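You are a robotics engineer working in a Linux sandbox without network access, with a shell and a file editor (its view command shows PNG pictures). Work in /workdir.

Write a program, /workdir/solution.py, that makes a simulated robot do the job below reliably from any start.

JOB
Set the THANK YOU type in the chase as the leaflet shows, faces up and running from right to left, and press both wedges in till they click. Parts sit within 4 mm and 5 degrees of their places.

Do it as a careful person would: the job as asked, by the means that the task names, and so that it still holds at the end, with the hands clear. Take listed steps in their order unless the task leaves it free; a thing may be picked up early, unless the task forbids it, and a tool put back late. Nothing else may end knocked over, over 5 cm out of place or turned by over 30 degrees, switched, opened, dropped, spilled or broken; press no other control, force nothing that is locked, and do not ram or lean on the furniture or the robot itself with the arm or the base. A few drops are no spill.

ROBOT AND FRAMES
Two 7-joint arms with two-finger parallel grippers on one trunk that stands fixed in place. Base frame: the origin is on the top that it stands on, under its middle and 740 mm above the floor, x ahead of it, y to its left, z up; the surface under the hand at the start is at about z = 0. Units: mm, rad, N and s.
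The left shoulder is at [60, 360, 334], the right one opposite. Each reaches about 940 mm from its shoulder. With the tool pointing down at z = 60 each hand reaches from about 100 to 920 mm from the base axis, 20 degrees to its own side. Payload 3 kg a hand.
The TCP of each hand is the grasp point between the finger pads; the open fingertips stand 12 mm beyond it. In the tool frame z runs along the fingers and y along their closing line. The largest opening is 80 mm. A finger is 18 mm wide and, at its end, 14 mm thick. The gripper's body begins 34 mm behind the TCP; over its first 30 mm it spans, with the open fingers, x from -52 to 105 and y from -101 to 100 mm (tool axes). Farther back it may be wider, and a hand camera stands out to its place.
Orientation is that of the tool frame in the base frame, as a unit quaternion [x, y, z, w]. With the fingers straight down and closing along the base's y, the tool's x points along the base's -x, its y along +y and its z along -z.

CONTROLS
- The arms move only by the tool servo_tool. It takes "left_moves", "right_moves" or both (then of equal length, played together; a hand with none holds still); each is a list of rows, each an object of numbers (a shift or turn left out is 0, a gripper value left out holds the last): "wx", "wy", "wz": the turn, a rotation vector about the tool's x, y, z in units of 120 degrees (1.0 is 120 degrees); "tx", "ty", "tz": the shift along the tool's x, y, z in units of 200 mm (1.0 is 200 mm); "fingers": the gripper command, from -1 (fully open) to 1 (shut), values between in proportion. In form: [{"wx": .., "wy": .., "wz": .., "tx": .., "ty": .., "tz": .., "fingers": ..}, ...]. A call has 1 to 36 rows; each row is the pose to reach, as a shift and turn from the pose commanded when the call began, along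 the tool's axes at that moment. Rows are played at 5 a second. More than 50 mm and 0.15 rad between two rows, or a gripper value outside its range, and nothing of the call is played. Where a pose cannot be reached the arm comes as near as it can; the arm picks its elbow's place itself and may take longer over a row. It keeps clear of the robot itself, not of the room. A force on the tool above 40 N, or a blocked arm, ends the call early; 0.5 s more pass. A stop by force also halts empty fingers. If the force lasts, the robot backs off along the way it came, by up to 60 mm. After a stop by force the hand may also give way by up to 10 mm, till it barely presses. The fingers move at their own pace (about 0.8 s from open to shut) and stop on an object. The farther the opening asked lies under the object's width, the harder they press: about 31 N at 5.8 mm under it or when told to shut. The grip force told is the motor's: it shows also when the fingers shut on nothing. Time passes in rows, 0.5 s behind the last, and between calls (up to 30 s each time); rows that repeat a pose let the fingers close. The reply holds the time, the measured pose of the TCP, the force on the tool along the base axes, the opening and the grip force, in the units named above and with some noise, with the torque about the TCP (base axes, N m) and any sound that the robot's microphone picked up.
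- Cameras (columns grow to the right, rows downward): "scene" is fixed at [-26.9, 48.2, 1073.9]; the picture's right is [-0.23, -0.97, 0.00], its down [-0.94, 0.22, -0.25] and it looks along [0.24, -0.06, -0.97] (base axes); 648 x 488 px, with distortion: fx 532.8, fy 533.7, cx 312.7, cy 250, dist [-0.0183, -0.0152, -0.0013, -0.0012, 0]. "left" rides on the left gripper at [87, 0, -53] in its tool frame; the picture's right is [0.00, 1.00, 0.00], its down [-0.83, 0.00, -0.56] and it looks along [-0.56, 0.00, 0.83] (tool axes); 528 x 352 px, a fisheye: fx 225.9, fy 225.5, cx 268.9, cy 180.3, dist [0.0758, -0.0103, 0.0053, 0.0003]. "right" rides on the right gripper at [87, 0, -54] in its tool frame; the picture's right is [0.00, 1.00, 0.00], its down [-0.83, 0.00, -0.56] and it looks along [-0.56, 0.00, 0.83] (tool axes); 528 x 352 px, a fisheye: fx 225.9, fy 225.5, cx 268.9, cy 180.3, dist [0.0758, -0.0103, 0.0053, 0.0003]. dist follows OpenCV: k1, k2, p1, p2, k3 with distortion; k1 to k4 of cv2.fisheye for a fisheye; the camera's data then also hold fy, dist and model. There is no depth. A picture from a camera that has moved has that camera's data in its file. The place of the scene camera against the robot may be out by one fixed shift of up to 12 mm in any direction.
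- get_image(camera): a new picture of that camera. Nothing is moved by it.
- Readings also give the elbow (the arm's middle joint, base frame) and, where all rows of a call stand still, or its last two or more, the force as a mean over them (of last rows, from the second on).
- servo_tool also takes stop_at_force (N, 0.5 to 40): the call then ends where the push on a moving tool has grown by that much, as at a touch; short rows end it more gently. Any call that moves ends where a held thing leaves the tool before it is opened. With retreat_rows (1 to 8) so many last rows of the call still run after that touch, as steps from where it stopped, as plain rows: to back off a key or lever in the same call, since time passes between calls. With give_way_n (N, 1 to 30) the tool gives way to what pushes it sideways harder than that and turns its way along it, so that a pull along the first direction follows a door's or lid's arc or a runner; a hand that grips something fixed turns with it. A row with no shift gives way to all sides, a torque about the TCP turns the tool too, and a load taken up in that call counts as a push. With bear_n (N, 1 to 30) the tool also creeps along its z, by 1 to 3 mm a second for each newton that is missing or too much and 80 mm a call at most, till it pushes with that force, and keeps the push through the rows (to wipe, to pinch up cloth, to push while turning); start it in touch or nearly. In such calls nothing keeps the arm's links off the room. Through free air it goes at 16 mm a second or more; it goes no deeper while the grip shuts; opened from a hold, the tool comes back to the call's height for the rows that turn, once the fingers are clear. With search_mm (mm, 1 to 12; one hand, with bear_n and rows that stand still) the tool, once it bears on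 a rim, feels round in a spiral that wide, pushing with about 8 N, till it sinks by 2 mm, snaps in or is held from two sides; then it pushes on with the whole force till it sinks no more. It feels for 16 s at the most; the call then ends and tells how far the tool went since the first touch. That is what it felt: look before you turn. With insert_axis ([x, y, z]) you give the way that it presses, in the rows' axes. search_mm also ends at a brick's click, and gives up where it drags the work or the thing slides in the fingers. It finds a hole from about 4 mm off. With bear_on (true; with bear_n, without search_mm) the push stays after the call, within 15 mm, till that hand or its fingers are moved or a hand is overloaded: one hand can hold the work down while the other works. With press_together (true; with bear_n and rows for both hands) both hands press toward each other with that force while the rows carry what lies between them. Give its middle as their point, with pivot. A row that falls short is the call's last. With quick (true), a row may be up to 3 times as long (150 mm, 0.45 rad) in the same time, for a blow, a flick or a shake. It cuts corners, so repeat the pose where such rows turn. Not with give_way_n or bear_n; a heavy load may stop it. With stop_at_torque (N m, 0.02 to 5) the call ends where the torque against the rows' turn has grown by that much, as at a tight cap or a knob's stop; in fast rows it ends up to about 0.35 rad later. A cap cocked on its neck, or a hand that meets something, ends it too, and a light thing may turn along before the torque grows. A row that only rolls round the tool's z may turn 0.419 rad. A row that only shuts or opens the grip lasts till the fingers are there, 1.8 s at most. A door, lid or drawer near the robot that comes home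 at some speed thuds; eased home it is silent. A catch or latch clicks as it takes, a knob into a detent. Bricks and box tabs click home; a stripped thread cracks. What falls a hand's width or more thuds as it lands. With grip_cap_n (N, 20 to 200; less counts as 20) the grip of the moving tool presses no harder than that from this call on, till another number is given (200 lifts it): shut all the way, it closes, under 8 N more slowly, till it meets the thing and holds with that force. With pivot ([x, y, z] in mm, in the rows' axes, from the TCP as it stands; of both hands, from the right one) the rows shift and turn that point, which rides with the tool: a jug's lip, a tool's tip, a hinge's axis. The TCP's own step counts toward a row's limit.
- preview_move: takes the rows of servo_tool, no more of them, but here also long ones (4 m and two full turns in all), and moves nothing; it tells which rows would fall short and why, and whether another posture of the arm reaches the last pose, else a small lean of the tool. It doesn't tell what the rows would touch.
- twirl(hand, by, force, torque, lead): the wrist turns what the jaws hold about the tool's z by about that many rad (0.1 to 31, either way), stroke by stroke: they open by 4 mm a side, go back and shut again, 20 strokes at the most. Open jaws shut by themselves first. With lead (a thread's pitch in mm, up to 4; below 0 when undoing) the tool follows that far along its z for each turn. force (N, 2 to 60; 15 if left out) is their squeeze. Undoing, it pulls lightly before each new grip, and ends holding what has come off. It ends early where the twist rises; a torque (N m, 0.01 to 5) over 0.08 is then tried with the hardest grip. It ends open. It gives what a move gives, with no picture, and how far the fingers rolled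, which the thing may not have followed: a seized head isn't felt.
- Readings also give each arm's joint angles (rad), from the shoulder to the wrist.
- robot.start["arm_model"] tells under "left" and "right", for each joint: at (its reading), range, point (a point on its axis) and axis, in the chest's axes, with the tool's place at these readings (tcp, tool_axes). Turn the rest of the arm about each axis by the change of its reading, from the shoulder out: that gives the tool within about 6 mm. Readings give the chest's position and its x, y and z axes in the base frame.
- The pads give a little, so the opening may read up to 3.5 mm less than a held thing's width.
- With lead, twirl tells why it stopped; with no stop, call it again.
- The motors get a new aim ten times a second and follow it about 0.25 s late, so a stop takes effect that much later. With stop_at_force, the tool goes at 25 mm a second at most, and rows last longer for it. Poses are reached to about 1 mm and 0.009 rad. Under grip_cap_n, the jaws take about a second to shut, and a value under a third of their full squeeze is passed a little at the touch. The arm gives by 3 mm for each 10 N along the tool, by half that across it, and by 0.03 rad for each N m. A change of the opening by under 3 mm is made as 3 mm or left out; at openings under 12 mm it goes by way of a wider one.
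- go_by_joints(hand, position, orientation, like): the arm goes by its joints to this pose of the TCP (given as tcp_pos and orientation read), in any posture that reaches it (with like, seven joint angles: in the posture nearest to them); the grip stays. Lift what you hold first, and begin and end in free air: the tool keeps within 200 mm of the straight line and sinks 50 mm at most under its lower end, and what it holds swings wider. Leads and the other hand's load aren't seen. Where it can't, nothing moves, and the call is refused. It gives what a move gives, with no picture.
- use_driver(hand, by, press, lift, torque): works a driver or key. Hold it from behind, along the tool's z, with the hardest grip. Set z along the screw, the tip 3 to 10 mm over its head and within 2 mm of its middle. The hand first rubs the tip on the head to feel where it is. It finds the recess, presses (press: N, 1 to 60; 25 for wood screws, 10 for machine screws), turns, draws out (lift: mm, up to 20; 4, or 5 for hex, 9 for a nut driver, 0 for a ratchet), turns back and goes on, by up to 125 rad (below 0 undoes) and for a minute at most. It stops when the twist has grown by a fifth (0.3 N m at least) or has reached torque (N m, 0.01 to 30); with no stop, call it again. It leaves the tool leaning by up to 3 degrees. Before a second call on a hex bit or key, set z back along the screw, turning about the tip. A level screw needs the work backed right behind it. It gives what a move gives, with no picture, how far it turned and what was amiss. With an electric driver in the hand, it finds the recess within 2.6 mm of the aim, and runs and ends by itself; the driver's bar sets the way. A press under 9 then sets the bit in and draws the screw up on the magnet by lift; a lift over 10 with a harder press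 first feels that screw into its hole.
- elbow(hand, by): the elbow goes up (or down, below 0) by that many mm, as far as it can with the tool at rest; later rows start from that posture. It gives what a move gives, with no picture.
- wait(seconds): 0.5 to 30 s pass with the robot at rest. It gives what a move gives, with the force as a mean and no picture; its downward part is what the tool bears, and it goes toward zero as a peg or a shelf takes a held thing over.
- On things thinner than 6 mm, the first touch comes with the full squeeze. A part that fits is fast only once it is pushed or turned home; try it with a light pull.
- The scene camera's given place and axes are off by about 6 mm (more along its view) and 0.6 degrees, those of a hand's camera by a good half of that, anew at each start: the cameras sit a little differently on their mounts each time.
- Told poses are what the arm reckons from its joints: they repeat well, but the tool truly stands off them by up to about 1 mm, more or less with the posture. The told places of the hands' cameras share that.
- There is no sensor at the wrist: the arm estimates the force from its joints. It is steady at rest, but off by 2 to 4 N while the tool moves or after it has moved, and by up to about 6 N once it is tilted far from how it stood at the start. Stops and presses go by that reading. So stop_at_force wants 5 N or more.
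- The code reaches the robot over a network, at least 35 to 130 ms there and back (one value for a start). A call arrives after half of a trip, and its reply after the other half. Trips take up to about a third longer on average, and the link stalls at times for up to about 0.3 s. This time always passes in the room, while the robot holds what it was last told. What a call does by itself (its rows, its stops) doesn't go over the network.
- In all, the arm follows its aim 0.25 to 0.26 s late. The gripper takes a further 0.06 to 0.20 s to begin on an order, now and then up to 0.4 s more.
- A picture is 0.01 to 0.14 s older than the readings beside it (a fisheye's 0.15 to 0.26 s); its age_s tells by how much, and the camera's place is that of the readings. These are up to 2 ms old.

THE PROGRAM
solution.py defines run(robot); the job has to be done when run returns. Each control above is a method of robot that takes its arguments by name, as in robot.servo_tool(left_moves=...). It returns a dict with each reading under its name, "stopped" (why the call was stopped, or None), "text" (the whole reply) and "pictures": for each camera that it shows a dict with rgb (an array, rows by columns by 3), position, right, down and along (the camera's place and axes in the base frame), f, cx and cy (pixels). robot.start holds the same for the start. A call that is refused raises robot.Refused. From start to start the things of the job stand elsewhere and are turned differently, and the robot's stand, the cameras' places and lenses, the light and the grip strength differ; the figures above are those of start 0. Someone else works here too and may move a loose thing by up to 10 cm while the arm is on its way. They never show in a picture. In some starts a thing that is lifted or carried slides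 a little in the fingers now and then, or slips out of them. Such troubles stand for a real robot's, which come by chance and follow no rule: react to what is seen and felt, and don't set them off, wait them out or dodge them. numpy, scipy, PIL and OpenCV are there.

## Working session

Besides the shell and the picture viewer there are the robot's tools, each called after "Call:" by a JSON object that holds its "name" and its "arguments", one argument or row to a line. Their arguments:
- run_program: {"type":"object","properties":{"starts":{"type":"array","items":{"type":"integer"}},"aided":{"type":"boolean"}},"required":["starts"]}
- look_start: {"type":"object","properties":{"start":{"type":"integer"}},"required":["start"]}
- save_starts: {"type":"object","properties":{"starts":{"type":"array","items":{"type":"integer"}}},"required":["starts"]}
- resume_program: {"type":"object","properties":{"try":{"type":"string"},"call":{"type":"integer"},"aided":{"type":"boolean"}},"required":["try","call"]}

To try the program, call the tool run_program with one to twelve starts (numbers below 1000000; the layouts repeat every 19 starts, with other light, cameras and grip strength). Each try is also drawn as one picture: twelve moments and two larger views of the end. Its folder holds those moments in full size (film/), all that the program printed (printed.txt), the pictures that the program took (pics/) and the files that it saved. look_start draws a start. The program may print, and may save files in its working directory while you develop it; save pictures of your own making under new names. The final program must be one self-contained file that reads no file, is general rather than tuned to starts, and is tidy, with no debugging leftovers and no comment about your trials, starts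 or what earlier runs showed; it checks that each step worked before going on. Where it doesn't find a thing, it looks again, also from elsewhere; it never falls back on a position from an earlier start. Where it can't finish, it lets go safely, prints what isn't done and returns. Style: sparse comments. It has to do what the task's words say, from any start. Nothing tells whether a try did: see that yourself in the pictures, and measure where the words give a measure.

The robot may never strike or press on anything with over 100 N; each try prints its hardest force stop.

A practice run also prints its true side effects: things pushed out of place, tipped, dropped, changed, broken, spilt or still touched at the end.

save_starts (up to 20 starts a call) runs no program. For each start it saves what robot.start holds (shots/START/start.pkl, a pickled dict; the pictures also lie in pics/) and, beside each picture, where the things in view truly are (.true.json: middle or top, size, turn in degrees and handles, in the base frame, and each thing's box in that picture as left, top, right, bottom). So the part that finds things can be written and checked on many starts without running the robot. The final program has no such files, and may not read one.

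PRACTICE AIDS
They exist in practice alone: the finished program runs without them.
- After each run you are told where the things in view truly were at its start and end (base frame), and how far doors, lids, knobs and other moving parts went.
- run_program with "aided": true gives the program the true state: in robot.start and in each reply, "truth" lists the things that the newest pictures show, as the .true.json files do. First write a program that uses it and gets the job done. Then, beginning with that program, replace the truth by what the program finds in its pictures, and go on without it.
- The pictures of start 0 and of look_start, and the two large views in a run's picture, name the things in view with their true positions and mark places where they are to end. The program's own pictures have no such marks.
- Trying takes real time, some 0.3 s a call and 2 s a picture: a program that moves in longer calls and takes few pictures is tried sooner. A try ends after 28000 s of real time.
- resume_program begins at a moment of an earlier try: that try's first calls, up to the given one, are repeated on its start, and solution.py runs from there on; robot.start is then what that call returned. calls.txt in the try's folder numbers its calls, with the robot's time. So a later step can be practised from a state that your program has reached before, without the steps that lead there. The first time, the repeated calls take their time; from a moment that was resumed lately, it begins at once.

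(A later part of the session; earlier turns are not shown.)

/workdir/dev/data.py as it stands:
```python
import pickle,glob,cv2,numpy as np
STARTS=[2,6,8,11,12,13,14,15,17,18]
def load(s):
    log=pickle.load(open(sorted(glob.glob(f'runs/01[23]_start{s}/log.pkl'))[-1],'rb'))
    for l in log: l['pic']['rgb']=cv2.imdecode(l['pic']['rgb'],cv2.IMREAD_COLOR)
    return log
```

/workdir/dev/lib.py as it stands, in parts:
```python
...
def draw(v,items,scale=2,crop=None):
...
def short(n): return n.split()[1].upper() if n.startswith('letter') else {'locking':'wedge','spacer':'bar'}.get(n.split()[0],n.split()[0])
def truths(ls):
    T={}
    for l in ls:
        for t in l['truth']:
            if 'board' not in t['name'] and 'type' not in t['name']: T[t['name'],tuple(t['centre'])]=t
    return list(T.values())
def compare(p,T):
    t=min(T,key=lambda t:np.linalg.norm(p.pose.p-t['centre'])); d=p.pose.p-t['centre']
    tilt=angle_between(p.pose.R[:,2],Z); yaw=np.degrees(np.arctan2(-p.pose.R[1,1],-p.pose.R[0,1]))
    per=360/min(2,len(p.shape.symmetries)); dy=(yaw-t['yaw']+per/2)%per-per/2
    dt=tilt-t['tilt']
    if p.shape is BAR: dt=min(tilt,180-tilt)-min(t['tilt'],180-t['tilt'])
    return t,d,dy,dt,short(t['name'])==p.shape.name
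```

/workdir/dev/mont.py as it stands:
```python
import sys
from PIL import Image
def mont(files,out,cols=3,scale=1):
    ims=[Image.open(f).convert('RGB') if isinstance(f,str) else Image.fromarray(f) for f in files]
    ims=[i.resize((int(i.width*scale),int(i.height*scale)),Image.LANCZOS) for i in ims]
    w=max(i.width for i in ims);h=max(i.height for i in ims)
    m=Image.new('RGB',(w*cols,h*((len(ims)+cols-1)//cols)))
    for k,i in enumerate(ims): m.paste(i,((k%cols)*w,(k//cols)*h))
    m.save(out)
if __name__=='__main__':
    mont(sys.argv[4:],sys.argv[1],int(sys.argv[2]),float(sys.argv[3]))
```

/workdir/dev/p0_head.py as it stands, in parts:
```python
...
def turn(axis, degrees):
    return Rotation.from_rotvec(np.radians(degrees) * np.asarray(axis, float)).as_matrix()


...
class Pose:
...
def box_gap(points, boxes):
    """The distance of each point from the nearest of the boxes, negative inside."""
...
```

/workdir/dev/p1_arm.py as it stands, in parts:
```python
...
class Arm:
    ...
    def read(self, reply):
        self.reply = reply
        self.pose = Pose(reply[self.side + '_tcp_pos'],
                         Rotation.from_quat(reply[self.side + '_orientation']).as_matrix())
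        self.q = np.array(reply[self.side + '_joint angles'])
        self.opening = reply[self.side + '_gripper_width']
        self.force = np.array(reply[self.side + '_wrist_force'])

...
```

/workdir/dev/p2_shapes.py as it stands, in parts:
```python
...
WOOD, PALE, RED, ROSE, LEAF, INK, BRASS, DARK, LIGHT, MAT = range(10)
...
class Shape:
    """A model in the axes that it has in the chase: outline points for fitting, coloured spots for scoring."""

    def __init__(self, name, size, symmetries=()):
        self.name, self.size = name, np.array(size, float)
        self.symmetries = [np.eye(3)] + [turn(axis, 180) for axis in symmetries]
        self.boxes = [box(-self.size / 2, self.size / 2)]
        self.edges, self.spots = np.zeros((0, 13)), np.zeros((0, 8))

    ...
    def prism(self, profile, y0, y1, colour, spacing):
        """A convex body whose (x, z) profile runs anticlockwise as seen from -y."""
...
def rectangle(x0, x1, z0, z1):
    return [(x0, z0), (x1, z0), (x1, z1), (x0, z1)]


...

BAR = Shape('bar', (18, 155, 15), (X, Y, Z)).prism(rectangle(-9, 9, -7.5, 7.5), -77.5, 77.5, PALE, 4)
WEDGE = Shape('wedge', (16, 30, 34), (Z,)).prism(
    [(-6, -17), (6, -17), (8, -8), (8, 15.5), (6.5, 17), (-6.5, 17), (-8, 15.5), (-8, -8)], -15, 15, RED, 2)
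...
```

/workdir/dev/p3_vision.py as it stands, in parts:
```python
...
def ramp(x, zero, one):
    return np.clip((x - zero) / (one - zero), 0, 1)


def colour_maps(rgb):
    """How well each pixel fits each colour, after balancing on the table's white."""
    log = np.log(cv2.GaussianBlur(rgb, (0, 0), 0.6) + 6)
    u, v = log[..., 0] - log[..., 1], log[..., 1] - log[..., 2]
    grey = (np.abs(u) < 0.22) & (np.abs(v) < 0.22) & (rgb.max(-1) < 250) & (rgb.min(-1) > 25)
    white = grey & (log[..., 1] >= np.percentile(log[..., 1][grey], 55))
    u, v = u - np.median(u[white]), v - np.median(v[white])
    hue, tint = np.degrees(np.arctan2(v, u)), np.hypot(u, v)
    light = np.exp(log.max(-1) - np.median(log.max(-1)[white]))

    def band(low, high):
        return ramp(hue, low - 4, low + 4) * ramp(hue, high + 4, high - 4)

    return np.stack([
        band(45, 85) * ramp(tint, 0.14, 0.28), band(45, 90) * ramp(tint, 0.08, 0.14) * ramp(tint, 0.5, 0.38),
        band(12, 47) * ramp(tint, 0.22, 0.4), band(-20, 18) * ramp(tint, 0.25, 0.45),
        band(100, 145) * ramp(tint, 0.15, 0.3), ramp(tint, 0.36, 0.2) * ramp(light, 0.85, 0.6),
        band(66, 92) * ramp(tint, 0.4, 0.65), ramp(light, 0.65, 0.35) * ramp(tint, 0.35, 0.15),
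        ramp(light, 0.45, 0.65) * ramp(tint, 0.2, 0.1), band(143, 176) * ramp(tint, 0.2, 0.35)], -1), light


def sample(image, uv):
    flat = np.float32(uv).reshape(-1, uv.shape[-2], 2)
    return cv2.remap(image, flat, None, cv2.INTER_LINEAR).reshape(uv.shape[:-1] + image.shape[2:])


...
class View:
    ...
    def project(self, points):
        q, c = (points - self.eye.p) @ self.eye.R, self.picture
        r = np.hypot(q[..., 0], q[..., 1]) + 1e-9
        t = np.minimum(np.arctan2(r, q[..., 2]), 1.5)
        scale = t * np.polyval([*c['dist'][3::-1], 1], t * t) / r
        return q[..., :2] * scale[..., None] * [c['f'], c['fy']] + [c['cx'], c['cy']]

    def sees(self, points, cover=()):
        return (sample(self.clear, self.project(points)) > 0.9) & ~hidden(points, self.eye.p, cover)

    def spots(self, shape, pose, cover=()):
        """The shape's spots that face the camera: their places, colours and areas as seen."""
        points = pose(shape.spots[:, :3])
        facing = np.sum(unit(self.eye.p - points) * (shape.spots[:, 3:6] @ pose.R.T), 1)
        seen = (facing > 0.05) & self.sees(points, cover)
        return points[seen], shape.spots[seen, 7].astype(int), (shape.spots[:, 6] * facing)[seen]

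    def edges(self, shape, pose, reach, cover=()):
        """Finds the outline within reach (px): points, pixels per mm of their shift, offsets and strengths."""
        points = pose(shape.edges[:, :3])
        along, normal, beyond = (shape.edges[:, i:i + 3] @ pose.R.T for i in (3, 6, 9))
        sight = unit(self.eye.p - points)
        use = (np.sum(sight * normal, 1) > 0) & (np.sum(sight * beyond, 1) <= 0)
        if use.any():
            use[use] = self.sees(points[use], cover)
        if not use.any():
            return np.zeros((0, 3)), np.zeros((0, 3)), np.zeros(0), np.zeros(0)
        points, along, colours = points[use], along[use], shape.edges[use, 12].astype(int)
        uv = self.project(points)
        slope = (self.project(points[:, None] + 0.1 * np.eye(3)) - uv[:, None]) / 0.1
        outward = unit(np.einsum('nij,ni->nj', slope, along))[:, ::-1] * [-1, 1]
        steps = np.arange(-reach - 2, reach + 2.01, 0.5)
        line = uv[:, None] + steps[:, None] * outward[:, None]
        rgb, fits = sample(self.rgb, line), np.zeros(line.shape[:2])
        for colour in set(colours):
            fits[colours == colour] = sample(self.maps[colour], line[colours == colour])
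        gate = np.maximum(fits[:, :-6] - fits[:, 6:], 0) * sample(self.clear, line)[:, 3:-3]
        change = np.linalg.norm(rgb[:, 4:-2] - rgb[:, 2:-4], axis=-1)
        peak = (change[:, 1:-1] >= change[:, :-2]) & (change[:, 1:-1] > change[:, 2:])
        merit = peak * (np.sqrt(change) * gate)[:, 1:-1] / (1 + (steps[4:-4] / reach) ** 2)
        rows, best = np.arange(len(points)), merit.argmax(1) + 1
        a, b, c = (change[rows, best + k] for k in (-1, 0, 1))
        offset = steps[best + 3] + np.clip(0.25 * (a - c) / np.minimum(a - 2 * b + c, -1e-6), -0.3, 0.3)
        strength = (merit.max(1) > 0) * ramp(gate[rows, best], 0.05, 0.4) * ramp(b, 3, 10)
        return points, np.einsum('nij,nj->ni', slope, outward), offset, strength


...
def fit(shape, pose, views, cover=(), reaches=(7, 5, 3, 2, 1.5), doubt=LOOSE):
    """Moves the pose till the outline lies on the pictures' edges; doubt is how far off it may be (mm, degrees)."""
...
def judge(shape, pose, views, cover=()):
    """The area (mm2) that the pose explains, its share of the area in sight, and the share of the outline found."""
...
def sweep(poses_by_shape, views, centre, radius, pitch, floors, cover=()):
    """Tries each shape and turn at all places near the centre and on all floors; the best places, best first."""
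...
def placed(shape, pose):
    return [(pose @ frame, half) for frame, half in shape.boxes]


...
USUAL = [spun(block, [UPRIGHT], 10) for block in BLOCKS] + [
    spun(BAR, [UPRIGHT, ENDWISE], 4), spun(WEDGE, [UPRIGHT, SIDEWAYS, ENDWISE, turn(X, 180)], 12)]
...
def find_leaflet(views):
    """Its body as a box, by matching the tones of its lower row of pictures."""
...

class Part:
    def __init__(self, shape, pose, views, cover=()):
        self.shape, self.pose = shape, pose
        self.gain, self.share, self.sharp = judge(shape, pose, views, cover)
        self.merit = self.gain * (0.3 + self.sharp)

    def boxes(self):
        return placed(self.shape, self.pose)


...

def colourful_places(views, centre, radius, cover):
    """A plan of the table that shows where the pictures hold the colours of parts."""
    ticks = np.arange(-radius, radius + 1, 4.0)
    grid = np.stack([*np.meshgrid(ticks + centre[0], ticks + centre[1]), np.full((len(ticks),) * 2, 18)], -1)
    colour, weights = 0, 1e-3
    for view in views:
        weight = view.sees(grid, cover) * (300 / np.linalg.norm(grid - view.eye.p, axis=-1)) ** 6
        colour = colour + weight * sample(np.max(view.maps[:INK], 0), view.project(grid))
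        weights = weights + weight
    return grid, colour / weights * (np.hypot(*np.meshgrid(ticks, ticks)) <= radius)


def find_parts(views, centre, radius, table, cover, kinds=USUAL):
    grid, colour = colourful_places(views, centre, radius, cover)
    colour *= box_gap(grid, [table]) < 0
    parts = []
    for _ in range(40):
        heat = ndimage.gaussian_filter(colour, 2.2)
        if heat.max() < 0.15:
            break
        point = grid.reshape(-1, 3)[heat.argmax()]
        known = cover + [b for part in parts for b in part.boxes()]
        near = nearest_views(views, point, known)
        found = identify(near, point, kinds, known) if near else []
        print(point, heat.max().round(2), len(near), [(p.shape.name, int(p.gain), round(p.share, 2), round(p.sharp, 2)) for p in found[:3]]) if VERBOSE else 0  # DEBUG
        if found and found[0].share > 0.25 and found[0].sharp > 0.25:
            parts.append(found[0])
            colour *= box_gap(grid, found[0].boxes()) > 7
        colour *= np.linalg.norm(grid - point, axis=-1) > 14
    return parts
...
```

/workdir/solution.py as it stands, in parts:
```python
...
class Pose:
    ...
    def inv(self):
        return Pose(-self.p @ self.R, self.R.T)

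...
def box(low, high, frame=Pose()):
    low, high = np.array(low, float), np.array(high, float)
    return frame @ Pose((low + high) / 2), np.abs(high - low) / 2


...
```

```bash
cd /workdir; python3 - <<'EOF'
s=open('dev/p3_vision.py').read()
a=s.index('class Part:'); b=s.index('def colourful_places')
s=s[:a]+'''def likeness(shape, pose, views, cover):
    """How well the warmth of the pixels on a letter's face goes with its wood and ink."""
    total = weight = 0
    for view in views:
        points, colours, _ = view.spots(shape, pose, cover)
        on_face = (points - pose.p) @ pose.R[:, 2] > 9
        if 50 < (colours[on_face] == INK).sum() < on_face.sum() - 20:
            warmth = sample(view.rgb, view.project(points[on_face])) @ [1, 0, -1]
            total += on_face.sum() * np.corrcoef(warmth, colours[on_face] == WOOD)[0, 1]
            weight += on_face.sum()
    return total / weight if weight else 0.7


class Part:
    """A shape at a pose, with how well the pictures bear it out."""

    def __init__(self, shape, pose, views=(), cover=()):
        self.shape, self.pose = shape, pose
        if views:
            self.gain, self.share, self.sharp = judge(shape, pose, views, cover)
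            self.like = likeness(shape, pose, views, cover)
            self.merit = self.gain * (0.3 + self.sharp) * max(self.like / 0.7, 0.1) ** 2
            self.merit *= 1.06 if np.abs(pose.R[2]).max() > 0.9999 else 1
            self.sure = self.share > 0.25 and self.sharp > 0.38 and self.gain > 0.2 * np.prod(np.sort(shape.size)[1:])

    def boxes(self, margin=0):
        return [(pose, half + margin) for pose, half in placed(self.shape, self.pose)]


def nearest_views(views, point, cover, count=3):
    around = point + 14 * np.array([X, -X, Y, -Y, Z, 0 * Z])
    ranked = sorted(((v.sees(around, cover).mean() ** 2 / np.linalg.norm(v.eye.p - point), i)
                     for i, v in enumerate(views)), reverse=True)
    return [views[i] for merit, i in ranked[:count] if merit > 0.6 * ranked[0][0]]


def leanings(shape, R):
    """Turns near R, as the shape would take them with one side on a board's edge."""
    ahead = R[:, np.argmax(shape.size * (np.abs(R[2]) < 0.5))]
    turns = []
    for way in (turn(Z, bearing) @ ahead for bearing in range(0, 360, 45)):
        slope = min(17, np.degrees(10 / (np.abs(way @ R) @ shape.size)))
        turns += [turn(np.cross(way, Z), slope) @ turn(Z, yaw) @ R for yaw in ((0,) if shape is BAR else (-4, 4))]
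    return shape, turns


def shortlist(kinds, views, point, floors, cover, count):
    """The best poses that take in the point and differ in shape or turn."""
    found = []
    for long, radius, pitch in ((False, 22, 1.5), (True, 80, 3)):
        group = [kind for kind in kinds if (kind[0] is BAR) == long]
        found += sweep(group, views, point, radius, pitch, floors, cover) if group else []
    best = []
    for score, shape, pose in sorted(found, key=lambda f: -f[0]):
        if score < (0.4 * best[0][0] if best else 40) or len(best) == count:
            break
        turns = pose.R @ np.array(shape.symmetries)
        fresh = not any(s is shape and np.abs(turns - p.R).max((1, 2)).min() < 0.45 for _, s, p in best)
        if fresh and box_gap(point, placed(shape, pose)) < 9:
            best.append((score, shape, pose))
    return best


def identify(views, point, kinds, cover, floors=(0, 8)):
    """The candidates for a thing at the point, best first."""
    flat = shortlist(kinds, views, point, floors, cover, 9)
    leaning = shortlist([leanings(shape, pose.R) for _, shape, pose in flat], views, point, floors, cover, 9)
    parts = [Part(shape, fit(shape, pose, views, cover, (4, 3, 2, 1.5), doubt), views, cover)
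             for found, doubt in ((flat, FLAT), (leaning, LOOSE)) for _, shape, pose in found[:6]]
    parts.sort(key=lambda part: -part.merit)
    parts += [Part(part.shape, fit(part.shape, part.pose, views, cover, (4, 3, 2, 1.5, 1.5)), views, cover)
              for part in parts[:2]]
    return sorted((part for part in parts if part.sure), key=lambda part: -part.merit)


'''+s[b:]
s=s.replace("for part in parts for b in part.boxes()]","for part in parts for b in part.boxes(1.5)]")
s=s.replace("if found and found[0].share > 0.25 and found[0].sharp > 0.25:","if found:")
s=s.replace("(p.shape.name, int(p.gain), round(p.share, 2), round(p.sharp, 2)) for p in found[:3]","'%s %d %d %.2f %.2f %.2f' % (p.shape.name, p.merit, p.gain, p.share, p.sharp, p.like) for p in found[:4]")
s=s.replace("            parts.append(found[0])\n","            parts.append(found[0])\n            found[0].rivals = found[1:]\n")
open('dev/p3_vision.py','w').write(s)
EOF
python3 dev/t11.py
```

```text
START 2 [-5.  4.  0.  0.  0.  0.] 1.1s
   bar bar [422.0, -315.0, 16.0] 0 [-0.29 -0.52 -0.74] 0 81 3018 0.98 0.72
   missed [] 16.8s min share/sharp 0.46 0.60
START 6 [-1.    0.97  0.   -0.   -0.    1.  ] 0.9s
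   missed [] 14.0s min share/sharp 0.46 0.48
START 8 [ 6.   -2.03  0.   -0.   -0.    1.  ] 1.0s
   bar bar [255.0, -530.0, 14.0] 19 [ 0.77 -2.48 -2.3 ] 0 18 2662 0.89 0.80
   bar bar [382.0, -400.0, 16.0] 0 [-0.2  -1.08  1.04] 0 86 2068 0.92 0.69
   H H [274.0, 12.0, 20.0] 0 [-0.83 -1.32 -4.3 ] 0 1 364 0.40 0.56
   bar bar [255.0, -530.0, 14.0] 19 [ 0.04 -1.8  -0.4 ] 0 8 2616 0.85 0.73
   missed [] 12.3s min share/sharp 0.37 0.56
START 11 [-2. -4.  0.  0.  0.  0.] 1.0s
   flower flower [182.0, 465.0, 12.0] 0 [-4.2  -1.46 -0.5 ] 0 0 966 0.63 0.55
   bar bar [453.0, -285.0, 13.0] 17 [ 0.56 -0.76 -2.3 ] 0 -11 3065 0.98 0.84
   missed [] 13.7s min share/sharp 0.42 0.50
START 12 [1. 1. 0. 0. 0. 0.] 0.9s
   bar bar [395.0, -522.0, 15.0] 6 [ 1.28 -1.77 -1.74] 0 41 2612 0.89 0.62
   missed [] 11.4s min share/sharp 0.28 0.49
START 13 [-7.   -2.03  0.   -0.   -0.    1.  ] 1.0s
   missed [] 12.2s min share/sharp 0.54 0.51
START 14 [ 0. -4.  0.  0.  0.  0.] 1.0s
   missed [] 11.5s min share/sharp 0.46 0.60
START 15 [2. 3. 0. 0. 0. 0.] 1.0s
   T Y [486.0, 164.0, 15.0] 18 [ 0.55 -0.5   0.37] 1 -1 739 0.61 0.55
   missed [('O', [469.0, 51.0, 13.0], 90)] 12.7s min share/sharp 0.46 0.55
START 17 [ 6. -4.  0.  0.  0.  0.] 0.9s
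   K H [476.0, 122.0, 19.0] 21 [-0.    0.25  0.12] 0 -3 622 0.52 0.46
   bar bar [406.0, -289.0, 16.0] 0 [ 0.03 -0.42 -0.36] 0 84 2702 0.92 0.74
   bar bar [406.0, -289.0, 16.0] 0 [1.94 9.3  1.  ] 0 89 2146 0.92 0.67
   missed [] 24.7s min share/sharp 0.42 0.46
START 18 [-1.   -1.03  0.   -0.   -0.    1.  ] 0.9s
   wedge wedge [228.0, -467.0, 16.0] 90 [-0.68 -0.18 -2.6 ] 0 -20 558 0.60 0.62
   missed [] 12.0s min share/sharp 0.43 0.61
```

```bash
cd /workdir; python3 - <<'EOF'
s=open('dev/p3_vision.py').read()
s=s.replace("part.boxes(1.5)]","part.boxes(2.5)]")
s=s.replace("(part for part in parts if part.sure)","(part for part in parts if part.sure and box_gap(part.pose.p, cover) > 0)")
open('dev/p3_vision.py','w').write(s)
EOF
cat > dev/t13.py <<'EOF'
exec(open('dev/lib.py').read())
cal=pickle.load(open('dev/cal.pkl','rb'))
E=[]; ims=[]
for s in ([int(a) for a in sys.argv[1:]] or STARTS):
    log=load(s); t0=time.time()
    lf=find_leaflet([view(l) for l in log if l['tag']=='first']); ch=Pose(*cal[s,'right'][2:])
    cover=[lf,box((-81,-92.5,0),(81,92.5,22),ch)]
    for tag in sorted({l['tag'] for l in log if '[' in l['tag']}):
        name=tag.split('[')[0]; ls=[l for l in log if l['tag']==tag]; c=eval(tag[len(name):])
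        T=[t for t in truths(ls) if t['name']==name and t['centre']==c]
        if not T: continue
        V=[view(l,Pose(*cal[s,l['side']][:2])) for l in ls]
        F=identify(V,np.array(c)+[3,-3,2],USUAL,cover)
        if not F: print(s,'NONE',tag); continue
        p=F[0]; t,d,dy,dt,ok=compare(p,T)
        def differs(q): return q.shape is not p.shape or np.abs(q.pose.R@np.array(q.shape.symmetries)-p.pose.R).max((1,2)).min()>.5
        r=next((q for q in F if differs(q)),None); ratio=r.merit/p.merit if r else 0
        if p.shape is WEDGE and t['tilt']==0: dy=(dy+90)%180-90
        E.append((*d,dy,dt,p.share,p.sharp))
        if not ok or np.abs(d).max()>2 or abs(dy)>3 or abs(dt)>4 or ratio>.9:
            print(s,p.shape.name,short(t['name']),t['centre'],t['tilt'],d,int(dy),int(dt),int(p.gain),'%.2f %.2f %.2f'%(p.share,p.sharp,p.like),r and r.shape.name,'%.2f'%ratio)
        if not ok or np.abs(d).max()>2 or abs(dy)>3 or abs(dt)>4: ims+=[draw(v,[(p.shape,p.pose)],2,110) for v in V[:2]]
    print('  %.0fs'%(time.time()-t0))
E=np.array(E); print(np.median(E,0),np.percentile(np.abs(E),90,0),E.min(0))
if ims: mont(ims[:36],'pics/b.png',6,1)
EOF
python3 dev/t13.py
```

```text
2 NONE letter t block[350.0, 244.0, 20.0]
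2 wedge wedge [239.0, -295.0, 12.0] 74 [-0.48  1.15 -0.19] 0 -2 906 0.96 0.89 0.70 wedge 0.97
2 wedge wedge [299.0, -230.0, 16.0] 90 [-0.84  0.69 -0.  ] 0 0 943 0.90 0.85 0.70 wedge 0.94
2 bar bar [345.0, -383.0, 16.0] 0 [-1.81  0.66 -1.89] 0 6 2698 0.97 0.78 0.70 bar 0.84
2 bar bar [422.0, -315.0, 16.0] 0 [-0.58  0.79 -1.81] 0 5 2741 0.99 0.78 0.70 bar 0.69
  7s
6 wedge wedge [241.0, -232.0, 12.0] 90 [ 0.57 -0.61  0.31] 0 0 961 0.94 0.90 0.70 wedge 0.96
6 wedge wedge [262.0, -335.0, 16.0] 90 [ 0.92 -0.13 -0.  ] 0 0 839 0.79 0.65 0.70 wedge 0.96
6 bar bar [351.0, -331.0, 16.0] 0 [ 0.45 -0.33 -1.02] 0 4 2563 0.93 0.67 0.70 bar 0.83
6 bar bar [417.0, -194.0, 9.0] 90 [-0.32 -0.48 -0.85] 0 -4 2505 1.00 0.46 0.70 None 0.00
  7s
8 wedge wedge [292.0, -330.0, 16.0] 90 [-1.14 -0.34 -0.  ] 0 0 954 0.93 0.91 0.70 wedge 0.95
8 bar bar [255.0, -530.0, 14.0] 19 [-0.93 -0.91  0.08] 0 -7 2880 0.95 0.79 0.70 bar 0.97
  6s
11 wedge wedge [246.0, -111.0, 13.0] 83 [-1.    0.34  0.23] 0 0 935 0.93 0.88 0.70 wedge 0.98
11 wedge wedge [297.0, -287.0, 16.0] 90 [-0.83  0.38 -0.  ] 0 0 913 0.87 0.80 0.70 wedge 0.96
11 NONE spacer bar[365.0, -295.0, 16.0]
11 bar bar [453.0, -285.0, 13.0] 17 [0.32 1.03 0.39] 0 3 2642 0.95 0.57 0.70 bar 0.97
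  5s
12 wedge wedge [260.0, -354.0, 16.0] 90 [-0.78  0.06  0.  ] 0 0 964 0.91 0.87 0.70 wedge 0.91
12 wedge wedge [281.0, -428.0, 16.0] 90 [ 0.03 -0.45  0.  ] 0 0 739 0.73 0.73 0.70 wedge 0.99
12 bar bar [395.0, -522.0, 15.0] 6 [ 0.52 -0.12 -1.63] 0 5 2659 0.96 0.69 0.70 bar 0.98
12 bar bar [470.0, -460.0, 9.0] 90 [ 1.71 -0.73 -4.11] 0 -76 2414 0.85 0.66 0.70 bar 0.96
  6s
13 K K [174.0, 395.0, 12.0] 0 [-0.21 -0.48 -2.39] 0 2 566 0.69 0.68 0.87 N 0.24
13 wedge wedge [241.0, -264.0, 12.0] 88 [-0.89  0.55 -0.53] 1 0 947 0.94 0.89 0.70 wedge 0.95
13 wedge wedge [261.0, -195.0, 16.0] 90 [-0.94  0.12 -0.  ] 0 0 950 0.91 0.84 0.70 wedge 0.99
13 bar bar [270.0, -384.0, 14.0] 11 [-0.32  0.39 -1.02] 0 0 2455 0.96 0.89 0.70 bar 0.97
13 bar bar [406.0, -356.0, 16.0] 0 [-0.34  0.41 -2.4 ] 0 5 2756 1.00 0.77 0.70 bar 0.87
  6s
14 wedge wedge [190.0, -410.0, 12.0] 95 [ 0.13  0.86 -0.84] 0 -9 953 0.94 0.76 0.70 wedge 0.98
14 wedge wedge [223.0, -355.0, 16.0] 90 [0.69 0.86 0.29] 0 0 998 0.98 0.88 0.70 wedge 0.95
14 bar bar [244.0, -502.0, 16.0] 0 [ 0.27  1.   -1.25] 0 66 2608 0.99 0.61 0.70 bar 0.95
14 bar bar [327.0, -527.0, 15.0] 6 [ 1.32  1.11 -1.54] 0 4 2515 0.97 0.61 0.70 bar 0.99
  7s
15 NONE letter o block[469.0, 51.0, 13.0]
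15 wedge wedge [244.0, -229.0, 13.0] 81 [ 0.59 -0.16 -0.29] 0 0 955 0.95 0.83 0.70 wedge 0.97
15 wedge wedge [258.0, -403.0, 16.0] 90 [-0.07 -0.04 -0.  ] 0 0 826 0.77 0.64 0.70 wedge 0.98
15 bar bar [408.0, -230.0, 16.0] 0 [ 0.7  -0.46 -1.57] 0 7 2745 1.00 0.74 0.70 bar 0.86
15 bar bar [452.0, -380.0, 14.0] 9 [ 1.96 -0.15 -1.13] 0 -4 2756 0.98 0.67 0.70 bar 0.82
  7s
17 NONE letter u block[182.0, 183.0, 12.0]
17 wedge wedge [280.0, -227.0, 16.0] 90 [-0.1  -0.13  0.  ] 0 0 924 0.90 0.73 0.70 wedge 0.98
17 wedge wedge [297.0, -278.0, 16.0] 90 [-0.31  0.21  0.68] 0 0 946 0.93 0.70 0.70 wedge 0.94
17 bar bar [355.0, -320.0, 16.0] 0 [ 1.15 -0.28 -2.12] 0 10 1606 0.57 0.72 0.70 bar 0.81
17 bar bar [406.0, -289.0, 16.0] 0 [ 1.68  7.94 -1.4 ] 0 2 1789 0.64 0.57 0.70 bar 0.86
  7s
18 K K [134.0, 256.0, 12.0] 0 [ 0.49 -0.1  -2.25] 0 2 585 0.71 0.59 0.88 N 0.26
18 wedge wedge [228.0, -467.0, 16.0] 90 [-0.7   0.72 -1.84] 0 0 942 0.89 0.85 0.70 wedge 0.98
18 wedge wedge [262.0, -423.0, 16.0] 90 [-0.37  0.88 -0.  ] 0 0 941 0.91 0.73 0.70 wedge 0.99
18 bar bar [365.0, -337.0, 16.0] 0 [ 0.3  -0.1  -1.31] 0 5 2443 0.88 0.69 0.70 bar 0.85
  7s
[ 0.   -0.12 -0.38  0.17  0.1   0.71  0.71] [1.31 1.1  1.24 0.79 4.11 0.95 0.83] [ -1.81  -1.27  -4.11  -0.92 -76.79   0.44   0.46]
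```

```bash
cd /workdir; cat > dev/t14.py <<'EOF'
exec(open('dev/lib.py').read())
cal=pickle.load(open('dev/cal.pkl','rb'))
ims=[]
for s,key in ((2,'bar[345'),(17,'bar[406'),(11,'bar[365'),(17,'u block'),(12,'bar[470')):
    log=load(s); ls=[l for l in log if key in l['tag']]
    tag=ls[0]['tag']; name=tag.split('[')[0]; c=eval(tag[len(name):])
    T=[t for t in truths(ls) if t['name']==name]; print(T)
    t=min(T,key=lambda t:np.linalg.norm(np.subtract(t['centre'],c)))
    sh=BAR if 'bar' in key else NEAR_ROW[1]
    p=Pose(t['centre'],turn(Z,t['yaw']+90)@turn(Y,t['tilt']))
    V=[view(l,Pose(*cal[s,l['side']][:2])) for l in ls]
    p=fit(sh,p,V,doubt=FLAT,reaches=(3,2,2))
    for v in V[:2]:
        im=draw(v,[(sh,p)],2.5,340); ims.append(im[190:490]); print(p.inv()(v.eye.p))
mont(ims,'pics/b.png',2,1)
EOF
python3 dev/t14.py
```

```text
[{'name': 'spacer bar', 'centre': [422.0, -315.0, 16.0], 'size': [155.0, 18.0, 15.0], 'yaw': -100.0, 'tilt': 0, 'foot_top_z': [8.0, 23.0]}, {'name': 'spacer bar', 'centre': [345.0, -383.0, 16.0], 'size': [155.0, 18.0, 15.0], 'yaw': -111.0, 'tilt': 0, 'foot_top_z': [8.0, 23.0]}]
[  0.87  86.22 127.89]
[ 85.98   0.08 128.49]
[{'name': 'spacer bar', 'centre': [406.0, -289.0, 16.0], 'size': [155.0, 18.0, 15.0], 'yaw': -99.0, 'tilt': 0, 'foot_top_z': [8.0, 23.0]}, {'name': 'spacer bar', 'centre': [355.0, -320.0, 16.0], 'size': [155.0, 18.0, 15.0], 'yaw': -90.0, 'tilt': 0, 'foot_top_z': [8.0, 23.0]}]
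[  0.23  88.08 128.92]
[-88.26   0.99 128.61]
[{'name': 'spacer bar', 'centre': [453.0, -285.0, 13.0], 'size': [155.0, 18.0, 15.0], 'yaw': -83.0, 'tilt': 17, 'foot_top_z': [0.0, 26.0]}, {'name': 'spacer bar', 'centre': [365.0, -295.0, 16.0], 'size': [155.0, 18.0, 15.0], 'yaw': -86.0, 'tilt': 0, 'foot_top_z': [8.0, 23.0]}]
[ 87.84  -5.15 130.3 ]
[  3.43  88.3  130.  ]
[{'name': 'letter u block', 'centre': [182.0, 183.0, 12.0], 'size': [27.0, 40.0, 23.0], 'yaw': -116.0, 'tilt': 0, 'foot_top_z': [0.0, 23.0]}]
[ 90.13   0.62 122.14]
[ -1.65  90.   121.82]
[{'name': 'spacer bar', 'centre': [395.0, -522.0, 15.0], 'size': [155.0, 18.0, 15.0], 'yaw': -80.0, 'tilt': 6, 'foot_top_z': [0.0, 31.0]}, {'name': 'spacer bar', 'centre': [470.0, -460.0, 9.0], 'size': [155.0, 18.0, 15.0], 'yaw': 86.0, 'tilt': 90, 'foot_top_z': [0.0, 18.0]}]
[-130.38   -0.32   90.45]
[-130.38  -90.15   -0.67]
```

View /workdir/pics/b.png

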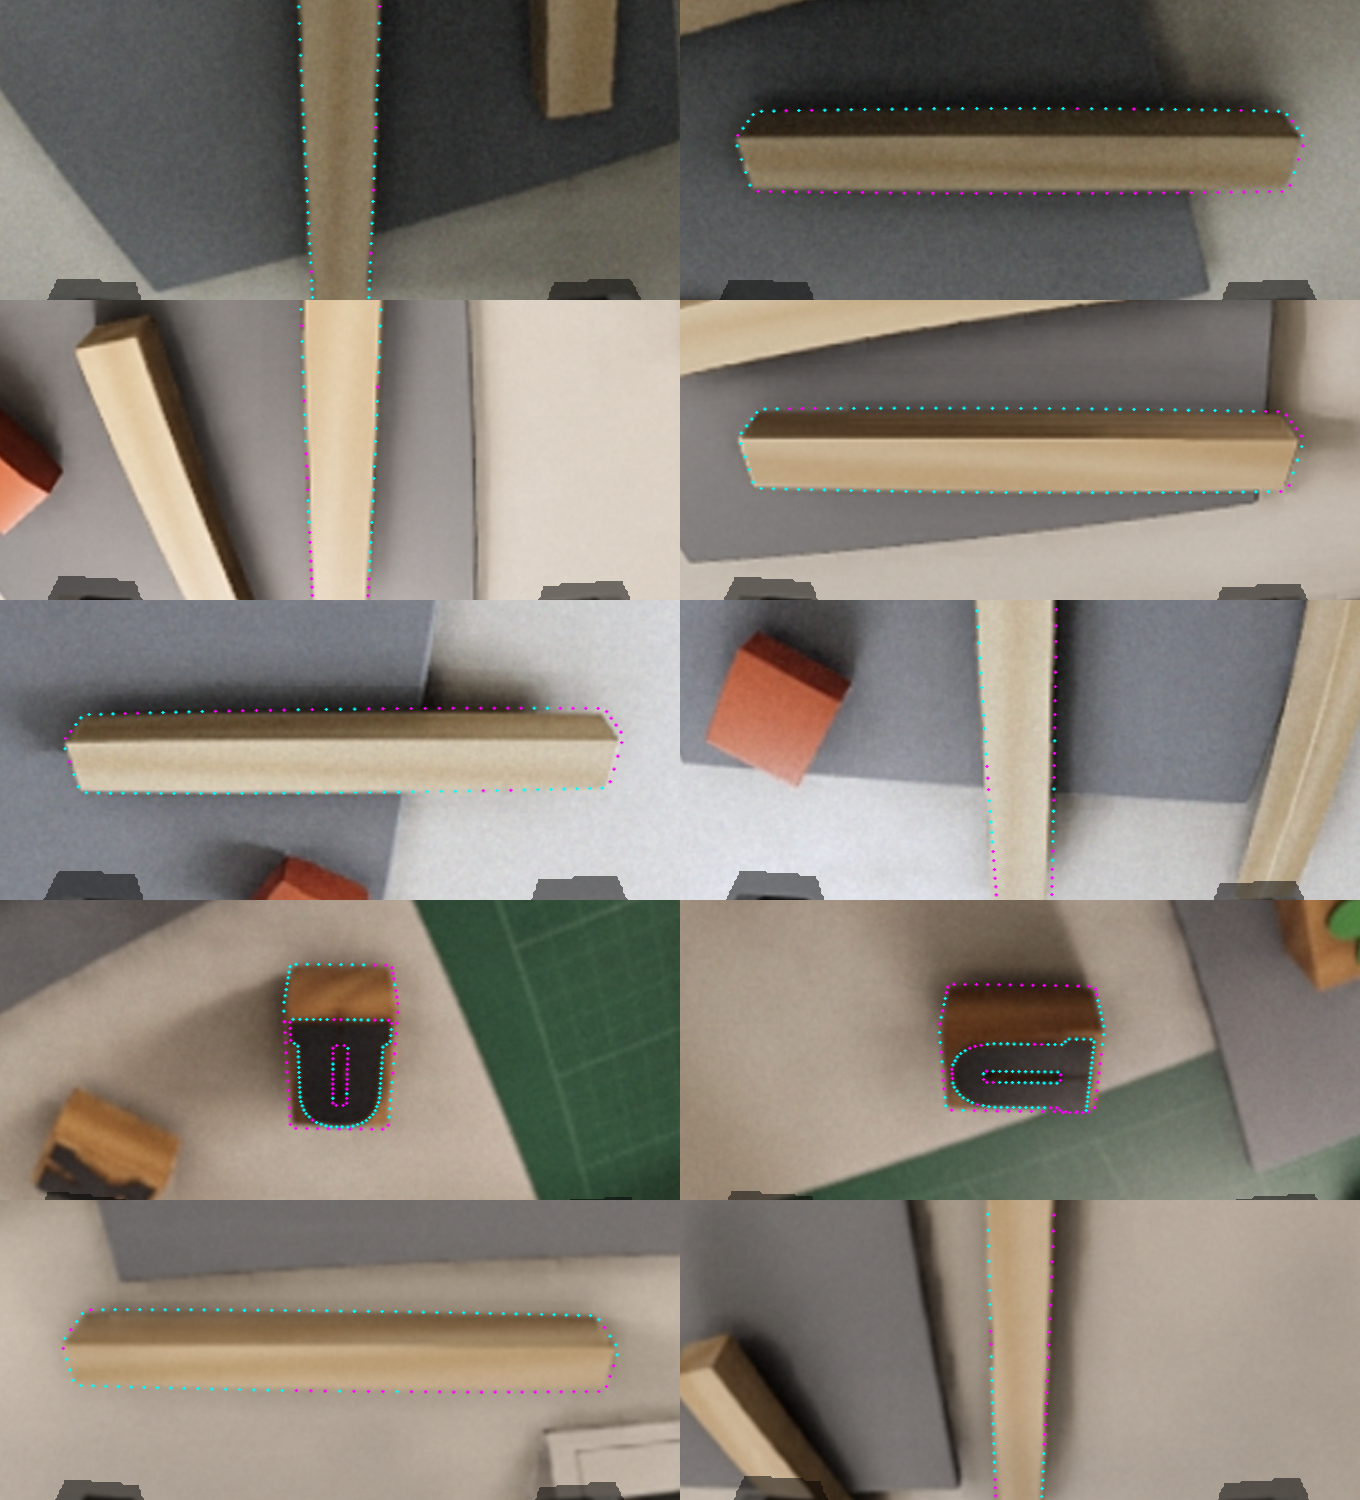

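```bash
cd /workdir; cat > dev/t15.py <<'EOF'
exec(open('dev/lib.py').read())
cal=pickle.load(open('dev/cal.pkl','rb'))
def huetint(rgb):
    log = np.log(cv2.GaussianBlur(rgb, (0, 0), 0.6) + 6)
    u, v = log[..., 0] - log[..., 1], log[..., 1] - log[..., 2]
    grey = (np.abs(u) < 0.22) & (np.abs(v) < 0.22) & (rgb.max(-1) < 250) & (rgb.min(-1) > 25)
    white = grey & (log[..., 1] >= np.percentile(log[..., 1][grey], 55))
    return np.dstack([u - np.median(u[white]), v - np.median(v[white]), np.exp(log.max(-1) - np.median(log.max(-1)[white]))])
SH={s.name:s for s in BLOCKS+[BAR,WEDGE]}
D={}
for s in STARTS:
    log=load(s)
    for tag in sorted({l['tag'] for l in log if '[' in l['tag']}):
        name=tag.split('[')[0]; ls=[l for l in log if l['tag']==tag]; c=eval(tag[len(name):])
        T=[t for t in truths(ls) if t['name']==name and t['centre']==c]
        if not T or (T[0]['tilt']!=(90 if 'wedge' in name else 0)): continue
        t=T[0]; sh=SH[short(name)]
        V=[view(l,Pose(*cal[s,l['side']][:2])) for l in ls]
        p=fit(sh,Pose(t['centre'],turn(Z,t['yaw']+90)@turn(Y,t['tilt'])),V,doubt=FLAT,reaches=(3,2,2))
        for v in V:
            P,col,A=v.spots(sh,p); h=sample(huetint(v.rgb),v.project(P)); top=(P[:,2]>P[:,2].max()-2.5)
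            for k in set(col):
                for tp in (0,1):
                    m=(col==k)&(top==tp)
                    if m.sum()>15: D.setdefault((k,tp),[]).append(np.median(h[m],0))
            P=p.p+np.array([[np.cos(a)*r,np.sin(a)*r,0] for a in np.arange(0,6.28,.3) for r in (35,50)]); P[:,2]=4
            if sh is not BAR: D.setdefault((9,0),[]).extend(sample(huetint(v.rgb),v.project(P))[::3])
im=np.full((900,1100,3),255,np.uint8)
cols={0:(200,130,0),1:(190,190,0),2:(255,60,0),3:(255,0,200),4:(0,200,0),5:(0,0,0),9:(130,170,255)}
f=lambda u,v:(int(450+u*550),int(750-v*650))
for a in range(0,181,15): cv2.line(im,f(0,0),f(2*np.cos(np.radians(a)),2*np.sin(np.radians(a))),(220,220,220))
for r in (.1,.2,.3,.4,.5): cv2.ellipse(im,f(0,0),(int(550*r),int(650*r)),0,0,360,(220,220,220))
for (k,tp),L in sorted(D.items(),reverse=True):
    for u,v,l in L: cv2.circle(im,f(u,v),2 if k==9 else 3,cols[k],-1 if tp or k==9 else 1)
    print(k,tp,np.percentile(np.array(L)[:,2],[0,5,50,95,100]))
cv2.imwrite('pics/b.png',im[...,::-1])
EOF
python3 dev/t15.py
```

```text
9 0 [0.11 0.32 0.59 0.97 1.16]
5 1 [0.21 0.23 0.28 0.44 0.65]
4 1 [0.5  0.53 0.68 0.79 0.8 ]
3 1 [0.83 0.84 0.93 1.09 1.11]
2 1 [0.84 0.88 0.94 1.01 1.21]
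2 0 [0.28 0.32 0.53 0.8  0.9 ]
1 1 [0.81 0.83 0.96 1.01 1.1 ]
1 0 [0.35 0.37 0.5  0.78 0.87]
0 1 [0.46 0.54 0.7  0.89 1.03]
0 0 [0.25 0.38 0.64 0.82 1.1 ]
```

View /workdir/pics/b.png

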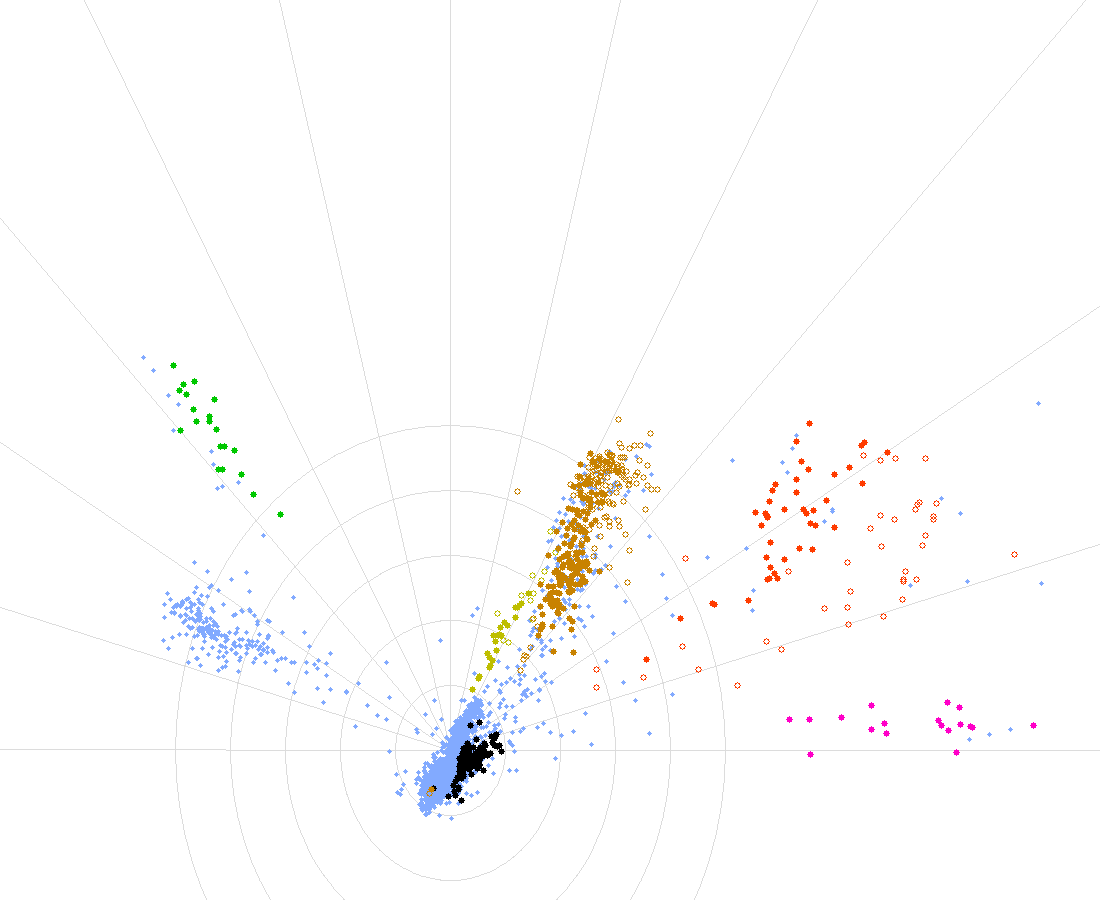

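```bash
cd /workdir; python3 - <<'EOF'
s=open('dev/p3_vision.py').read()
s=s.replace("band(45, 85) * ramp(tint, 0.14, 0.28), band(45, 90) * ramp(tint, 0.08, 0.14) * ramp(tint, 0.5, 0.38),","band(38, 85) * ramp(tint, 0.13, 0.25), band(48, 90) * ramp(tint, 0.07, 0.13) * ramp(tint, 0.5, 0.38),")
s=s.replace("band(12, 47) * ramp(tint, 0.22, 0.4), band(-20, 18)","band(10, 44) * ramp(tint, 0.2, 0.35), band(-20, 14)")
old=s[s.index("        use = (np.sum(sight * normal, 1) > 0)"):s.index("        if use.any():\n            use[use]")]
s=s.replace(old,'''        facing, other = np.sum(sight * normal, 1), np.sum(sight * beyond, 1)
        crease = (other > 0.15) & (normal[:, 2] > beyond[:, 2] + 0.3) & (np.sum(normal * beyond, 1) < 0.5) & shape.plain
        use = (facing > 0) & (other <= 0) | crease & (facing > 0.15)
''')
s=s.replace("points, along, colours = points[use], along[use], shape.edges[use, 12].astype(int)","points, along, crease, colours = points[use], along[use], crease[use], shape.edges[use, 12].astype(int)")
s=s.replace("        gate = np.maximum(fits[:, :-6] - fits[:, 6:], 0) * sample(self.clear, line)[:, 3:-3]\n",
"""        inner, outer = fits[:, :-6], fits[:, 6:]
        gate = np.where(crease[:, None], np.minimum(inner, outer), np.maximum(inner - outer, 0))
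        gate *= sample(self.clear, line)[:, 3:-3]
""")
open('dev/p3_vision.py','w').write(s)
s=open('dev/p2_shapes.py').read()
s=s.replace("def __init__(self, name, size, symmetries=()):\n        self.name, self.size = name, np.array(size, float)","def __init__(self, name, size, symmetries=(), plain=False):\n        self.name, self.size, self.plain = name, np.array(size, float), plain")
s=s.replace("BAR = Shape('bar', (18, 155, 15), (X, Y, Z)).prism(rectangle(-9, 9, -7.5, 7.5), -77.5, 77.5, PALE, 4)","BAR = Shape('bar', (18, 155, 15), (X, Y, Z), True).prism(rectangle(-8.8, 8.8, -7.3, 7.3), -77.3, 77.3, PALE, 4)")
s=s.replace("WEDGE = Shape('wedge', (16, 30, 34), (Z,))","WEDGE = Shape('wedge', (16, 30, 34), (Z,), True)")
open('dev/p2_shapes.py','w').write(s)
EOF
python3 dev/t13.py
```

```text
2 NONE letter t block[350.0, 244.0, 20.0]
2 wedge wedge [239.0, -295.0, 12.0] 74 [-0.5   1.13 -0.33] 0 -2 921 0.97 0.88 0.70 wedge 0.94
2 wedge wedge [299.0, -230.0, 16.0] 90 [-0.87  0.75 -0.18] 0 0 981 0.94 0.90 0.70 wedge 0.91
  7s
6 wedge wedge [241.0, -232.0, 12.0] 90 [ 0.63 -0.6   0.26] 0 0 969 0.95 0.89 0.70 wedge 0.97
6 wedge wedge [262.0, -335.0, 16.0] 90 [ 0.84 -0.24  0.  ] 0 0 902 0.85 0.70 0.70 wedge 0.98
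6 bar bar [417.0, -194.0, 9.0] 90 [-0.34 -1.18 -0.  ] 0 0 2475 1.00 0.52 0.70 bar 0.90
  8s
8 wedge wedge [292.0, -330.0, 16.0] 90 [-1.08 -0.34 -0.2 ] 0 0 984 0.96 0.92 0.70 wedge 0.93
8 bar wedge [295.0, -465.0, 25.0] 0 [ 67.6   39.41 -10.19] -37 0 1137 0.49 0.60 0.70 wedge 0.70
  8s
11 wedge wedge [246.0, -111.0, 13.0] 83 [-0.89  0.29  0.09] 0 0 946 0.94 0.86 0.70 wedge 0.98
11 wedge wedge [297.0, -287.0, 16.0] 90 [-0.86  0.4  -0.32] 0 0 959 0.91 0.87 0.70 wedge 0.93
11 bar bar [365.0, -295.0, 16.0] 0 [0.39 0.95 0.88] 1 70 2105 0.75 0.45 0.70 None 0.00
  6s
12 wedge wedge [260.0, -354.0, 16.0] 90 [-0.71  0.15  0.  ] 0 0 994 0.93 0.87 0.70 wedge 0.94
12 wedge wedge [281.0, -428.0, 16.0] 90 [ 0.05 -0.57 -0.  ] 0 0 813 0.80 0.75 0.70 wedge 0.98
  8s
13 K K [174.0, 395.0, 12.0] 0 [-0.25 -0.67 -2.53] 0 3 674 0.82 0.68 0.87 N 0.29
13 wedge wedge [241.0, -264.0, 12.0] 88 [-0.82  0.54 -0.5 ] 1 0 972 0.96 0.91 0.70 wedge 0.95
  8s
14 wedge wedge [190.0, -410.0, 12.0] 95 [ 0.37  0.73 -0.47] 0 0 951 0.91 0.80 0.70 wedge 0.99
14 wedge wedge [223.0, -355.0, 16.0] 90 [0.66 0.81 0.24] 0 0 1003 0.99 0.89 0.70 wedge 1.00
14 bar bar [244.0, -502.0, 16.0] 0 [ 0.36  1.25 -0.31] 0 14 2600 0.99 0.58 0.70 bar 0.86
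14 bar bar [327.0, -527.0, 15.0] 6 [1.   1.59 0.67] 0 5 2492 0.97 0.56 0.70 bar 0.71
  6s
15 NONE letter o block[469.0, 51.0, 13.0]
15 wedge wedge [244.0, -229.0, 13.0] 81 [ 0.67 -0.15 -0.24] 0 0 972 0.96 0.86 0.70 wedge 0.97
  6s
17 wedge wedge [280.0, -227.0, 16.0] 90 [-0.   -0.12  0.34] 1 0 956 0.94 0.79 0.70 wedge 0.93
17 wedge wedge [297.0, -278.0, 16.0] 90 [-0.32  0.29  0.91] 0 0 972 0.95 0.71 0.70 wedge 0.99
17 bar bar [406.0, -289.0, 16.0] 0 [ 1.76 13.1  -0.2 ] 0 1 1878 0.68 0.72 0.70 bar 0.70
  6s
18 wedge wedge [228.0, -467.0, 16.0] 90 [-0.78  0.69 -1.49] 0 1 979 0.92 0.83 0.70 wedge 1.00
18 wedge wedge [262.0, -423.0, 16.0] 90 [-0.46  0.83 -0.57] 0 0 971 0.94 0.78 0.70 wedge 0.94
  7s
[-0.04 -0.1  -0.28  0.15  0.24  0.79  0.73] [1.3  1.21 0.7  0.85 1.37 0.96 0.85] [ -1.77  -1.28 -10.19 -37.    -2.41   0.49   0.45]
```

```bash
cd /workdir; cat > dev/t14.py <<'EOF'
exec(open('dev/lib.py').read())
cal=pickle.load(open('dev/cal.pkl','rb'))
ims=[]
for s,key in ((17,'bar[406'),(11,'bar[365')):
    log=load(s); ls=[l for l in log if key in l['tag']]
    V=[view(l,Pose(*cal[s,l['side']][:2])) for l in ls]
    for v in V[:2]:
        ims.append(np.uint8(np.dstack([v.maps[PALE],v.maps[WOOD],v.light*.6]).clip(0,1)*255))
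mont(ims,'pics/a.png',4,.6)
ims=[]
for s,key in ((14,'wedge[223'),(11,'wedge[246'),(2,'wedge[299'),(8,'wedge[295')):
    log=load(s); ls=[l for l in log if key in l['tag']]; c=eval(ls[0]['tag'][13:])
    V=[view(l,Pose(*cal[s,l['side']][:2])) for l in ls]
    p=identify(V,np.array(c),USUAL[-1:],[])[0]
    for v in V:
        print(p.pose.inv()(v.eye.p))
        ims+=[draw(v,[(WEDGE,p.pose+500*Z)][:0]+[(Shape('',(1,1,1)),p.pose)],3.6,125),draw(v,[(WEDGE,p.pose)],3.6,125)]
mont(ims,'pics/b.png',6,1)
mont(['pics/a.png'],'pics/a.png',1,1)
from PIL import Image
A,B=Image.open('pics/a.png'),Image.open('pics/b.png'); m=Image.new('RGB',(B.width,A.height+B.height)); m.paste(A,(0,0)); m.paste(B,(0,A.height)); m.save('pics/b.png')
EOF
python3 dev/t14.py
```

```text
[-147.2    32.29   26.21]
[-152.95   -8.97   -3.72]
[-151.99   -1.13  -14.79]
[-148.64   46.65   22.62]
[-109.72  -40.8   104.84]
[ -97.57 -123.58   11.76]
[-127.77   86.04    1.42]
[-126.86   -0.68   87.05]
[-128.17  -86.58    0.25]
[  3.24 -36.23 152.49]
[ 89.38  72.09 128.27]
[-85.58  70.17 130.33]
```

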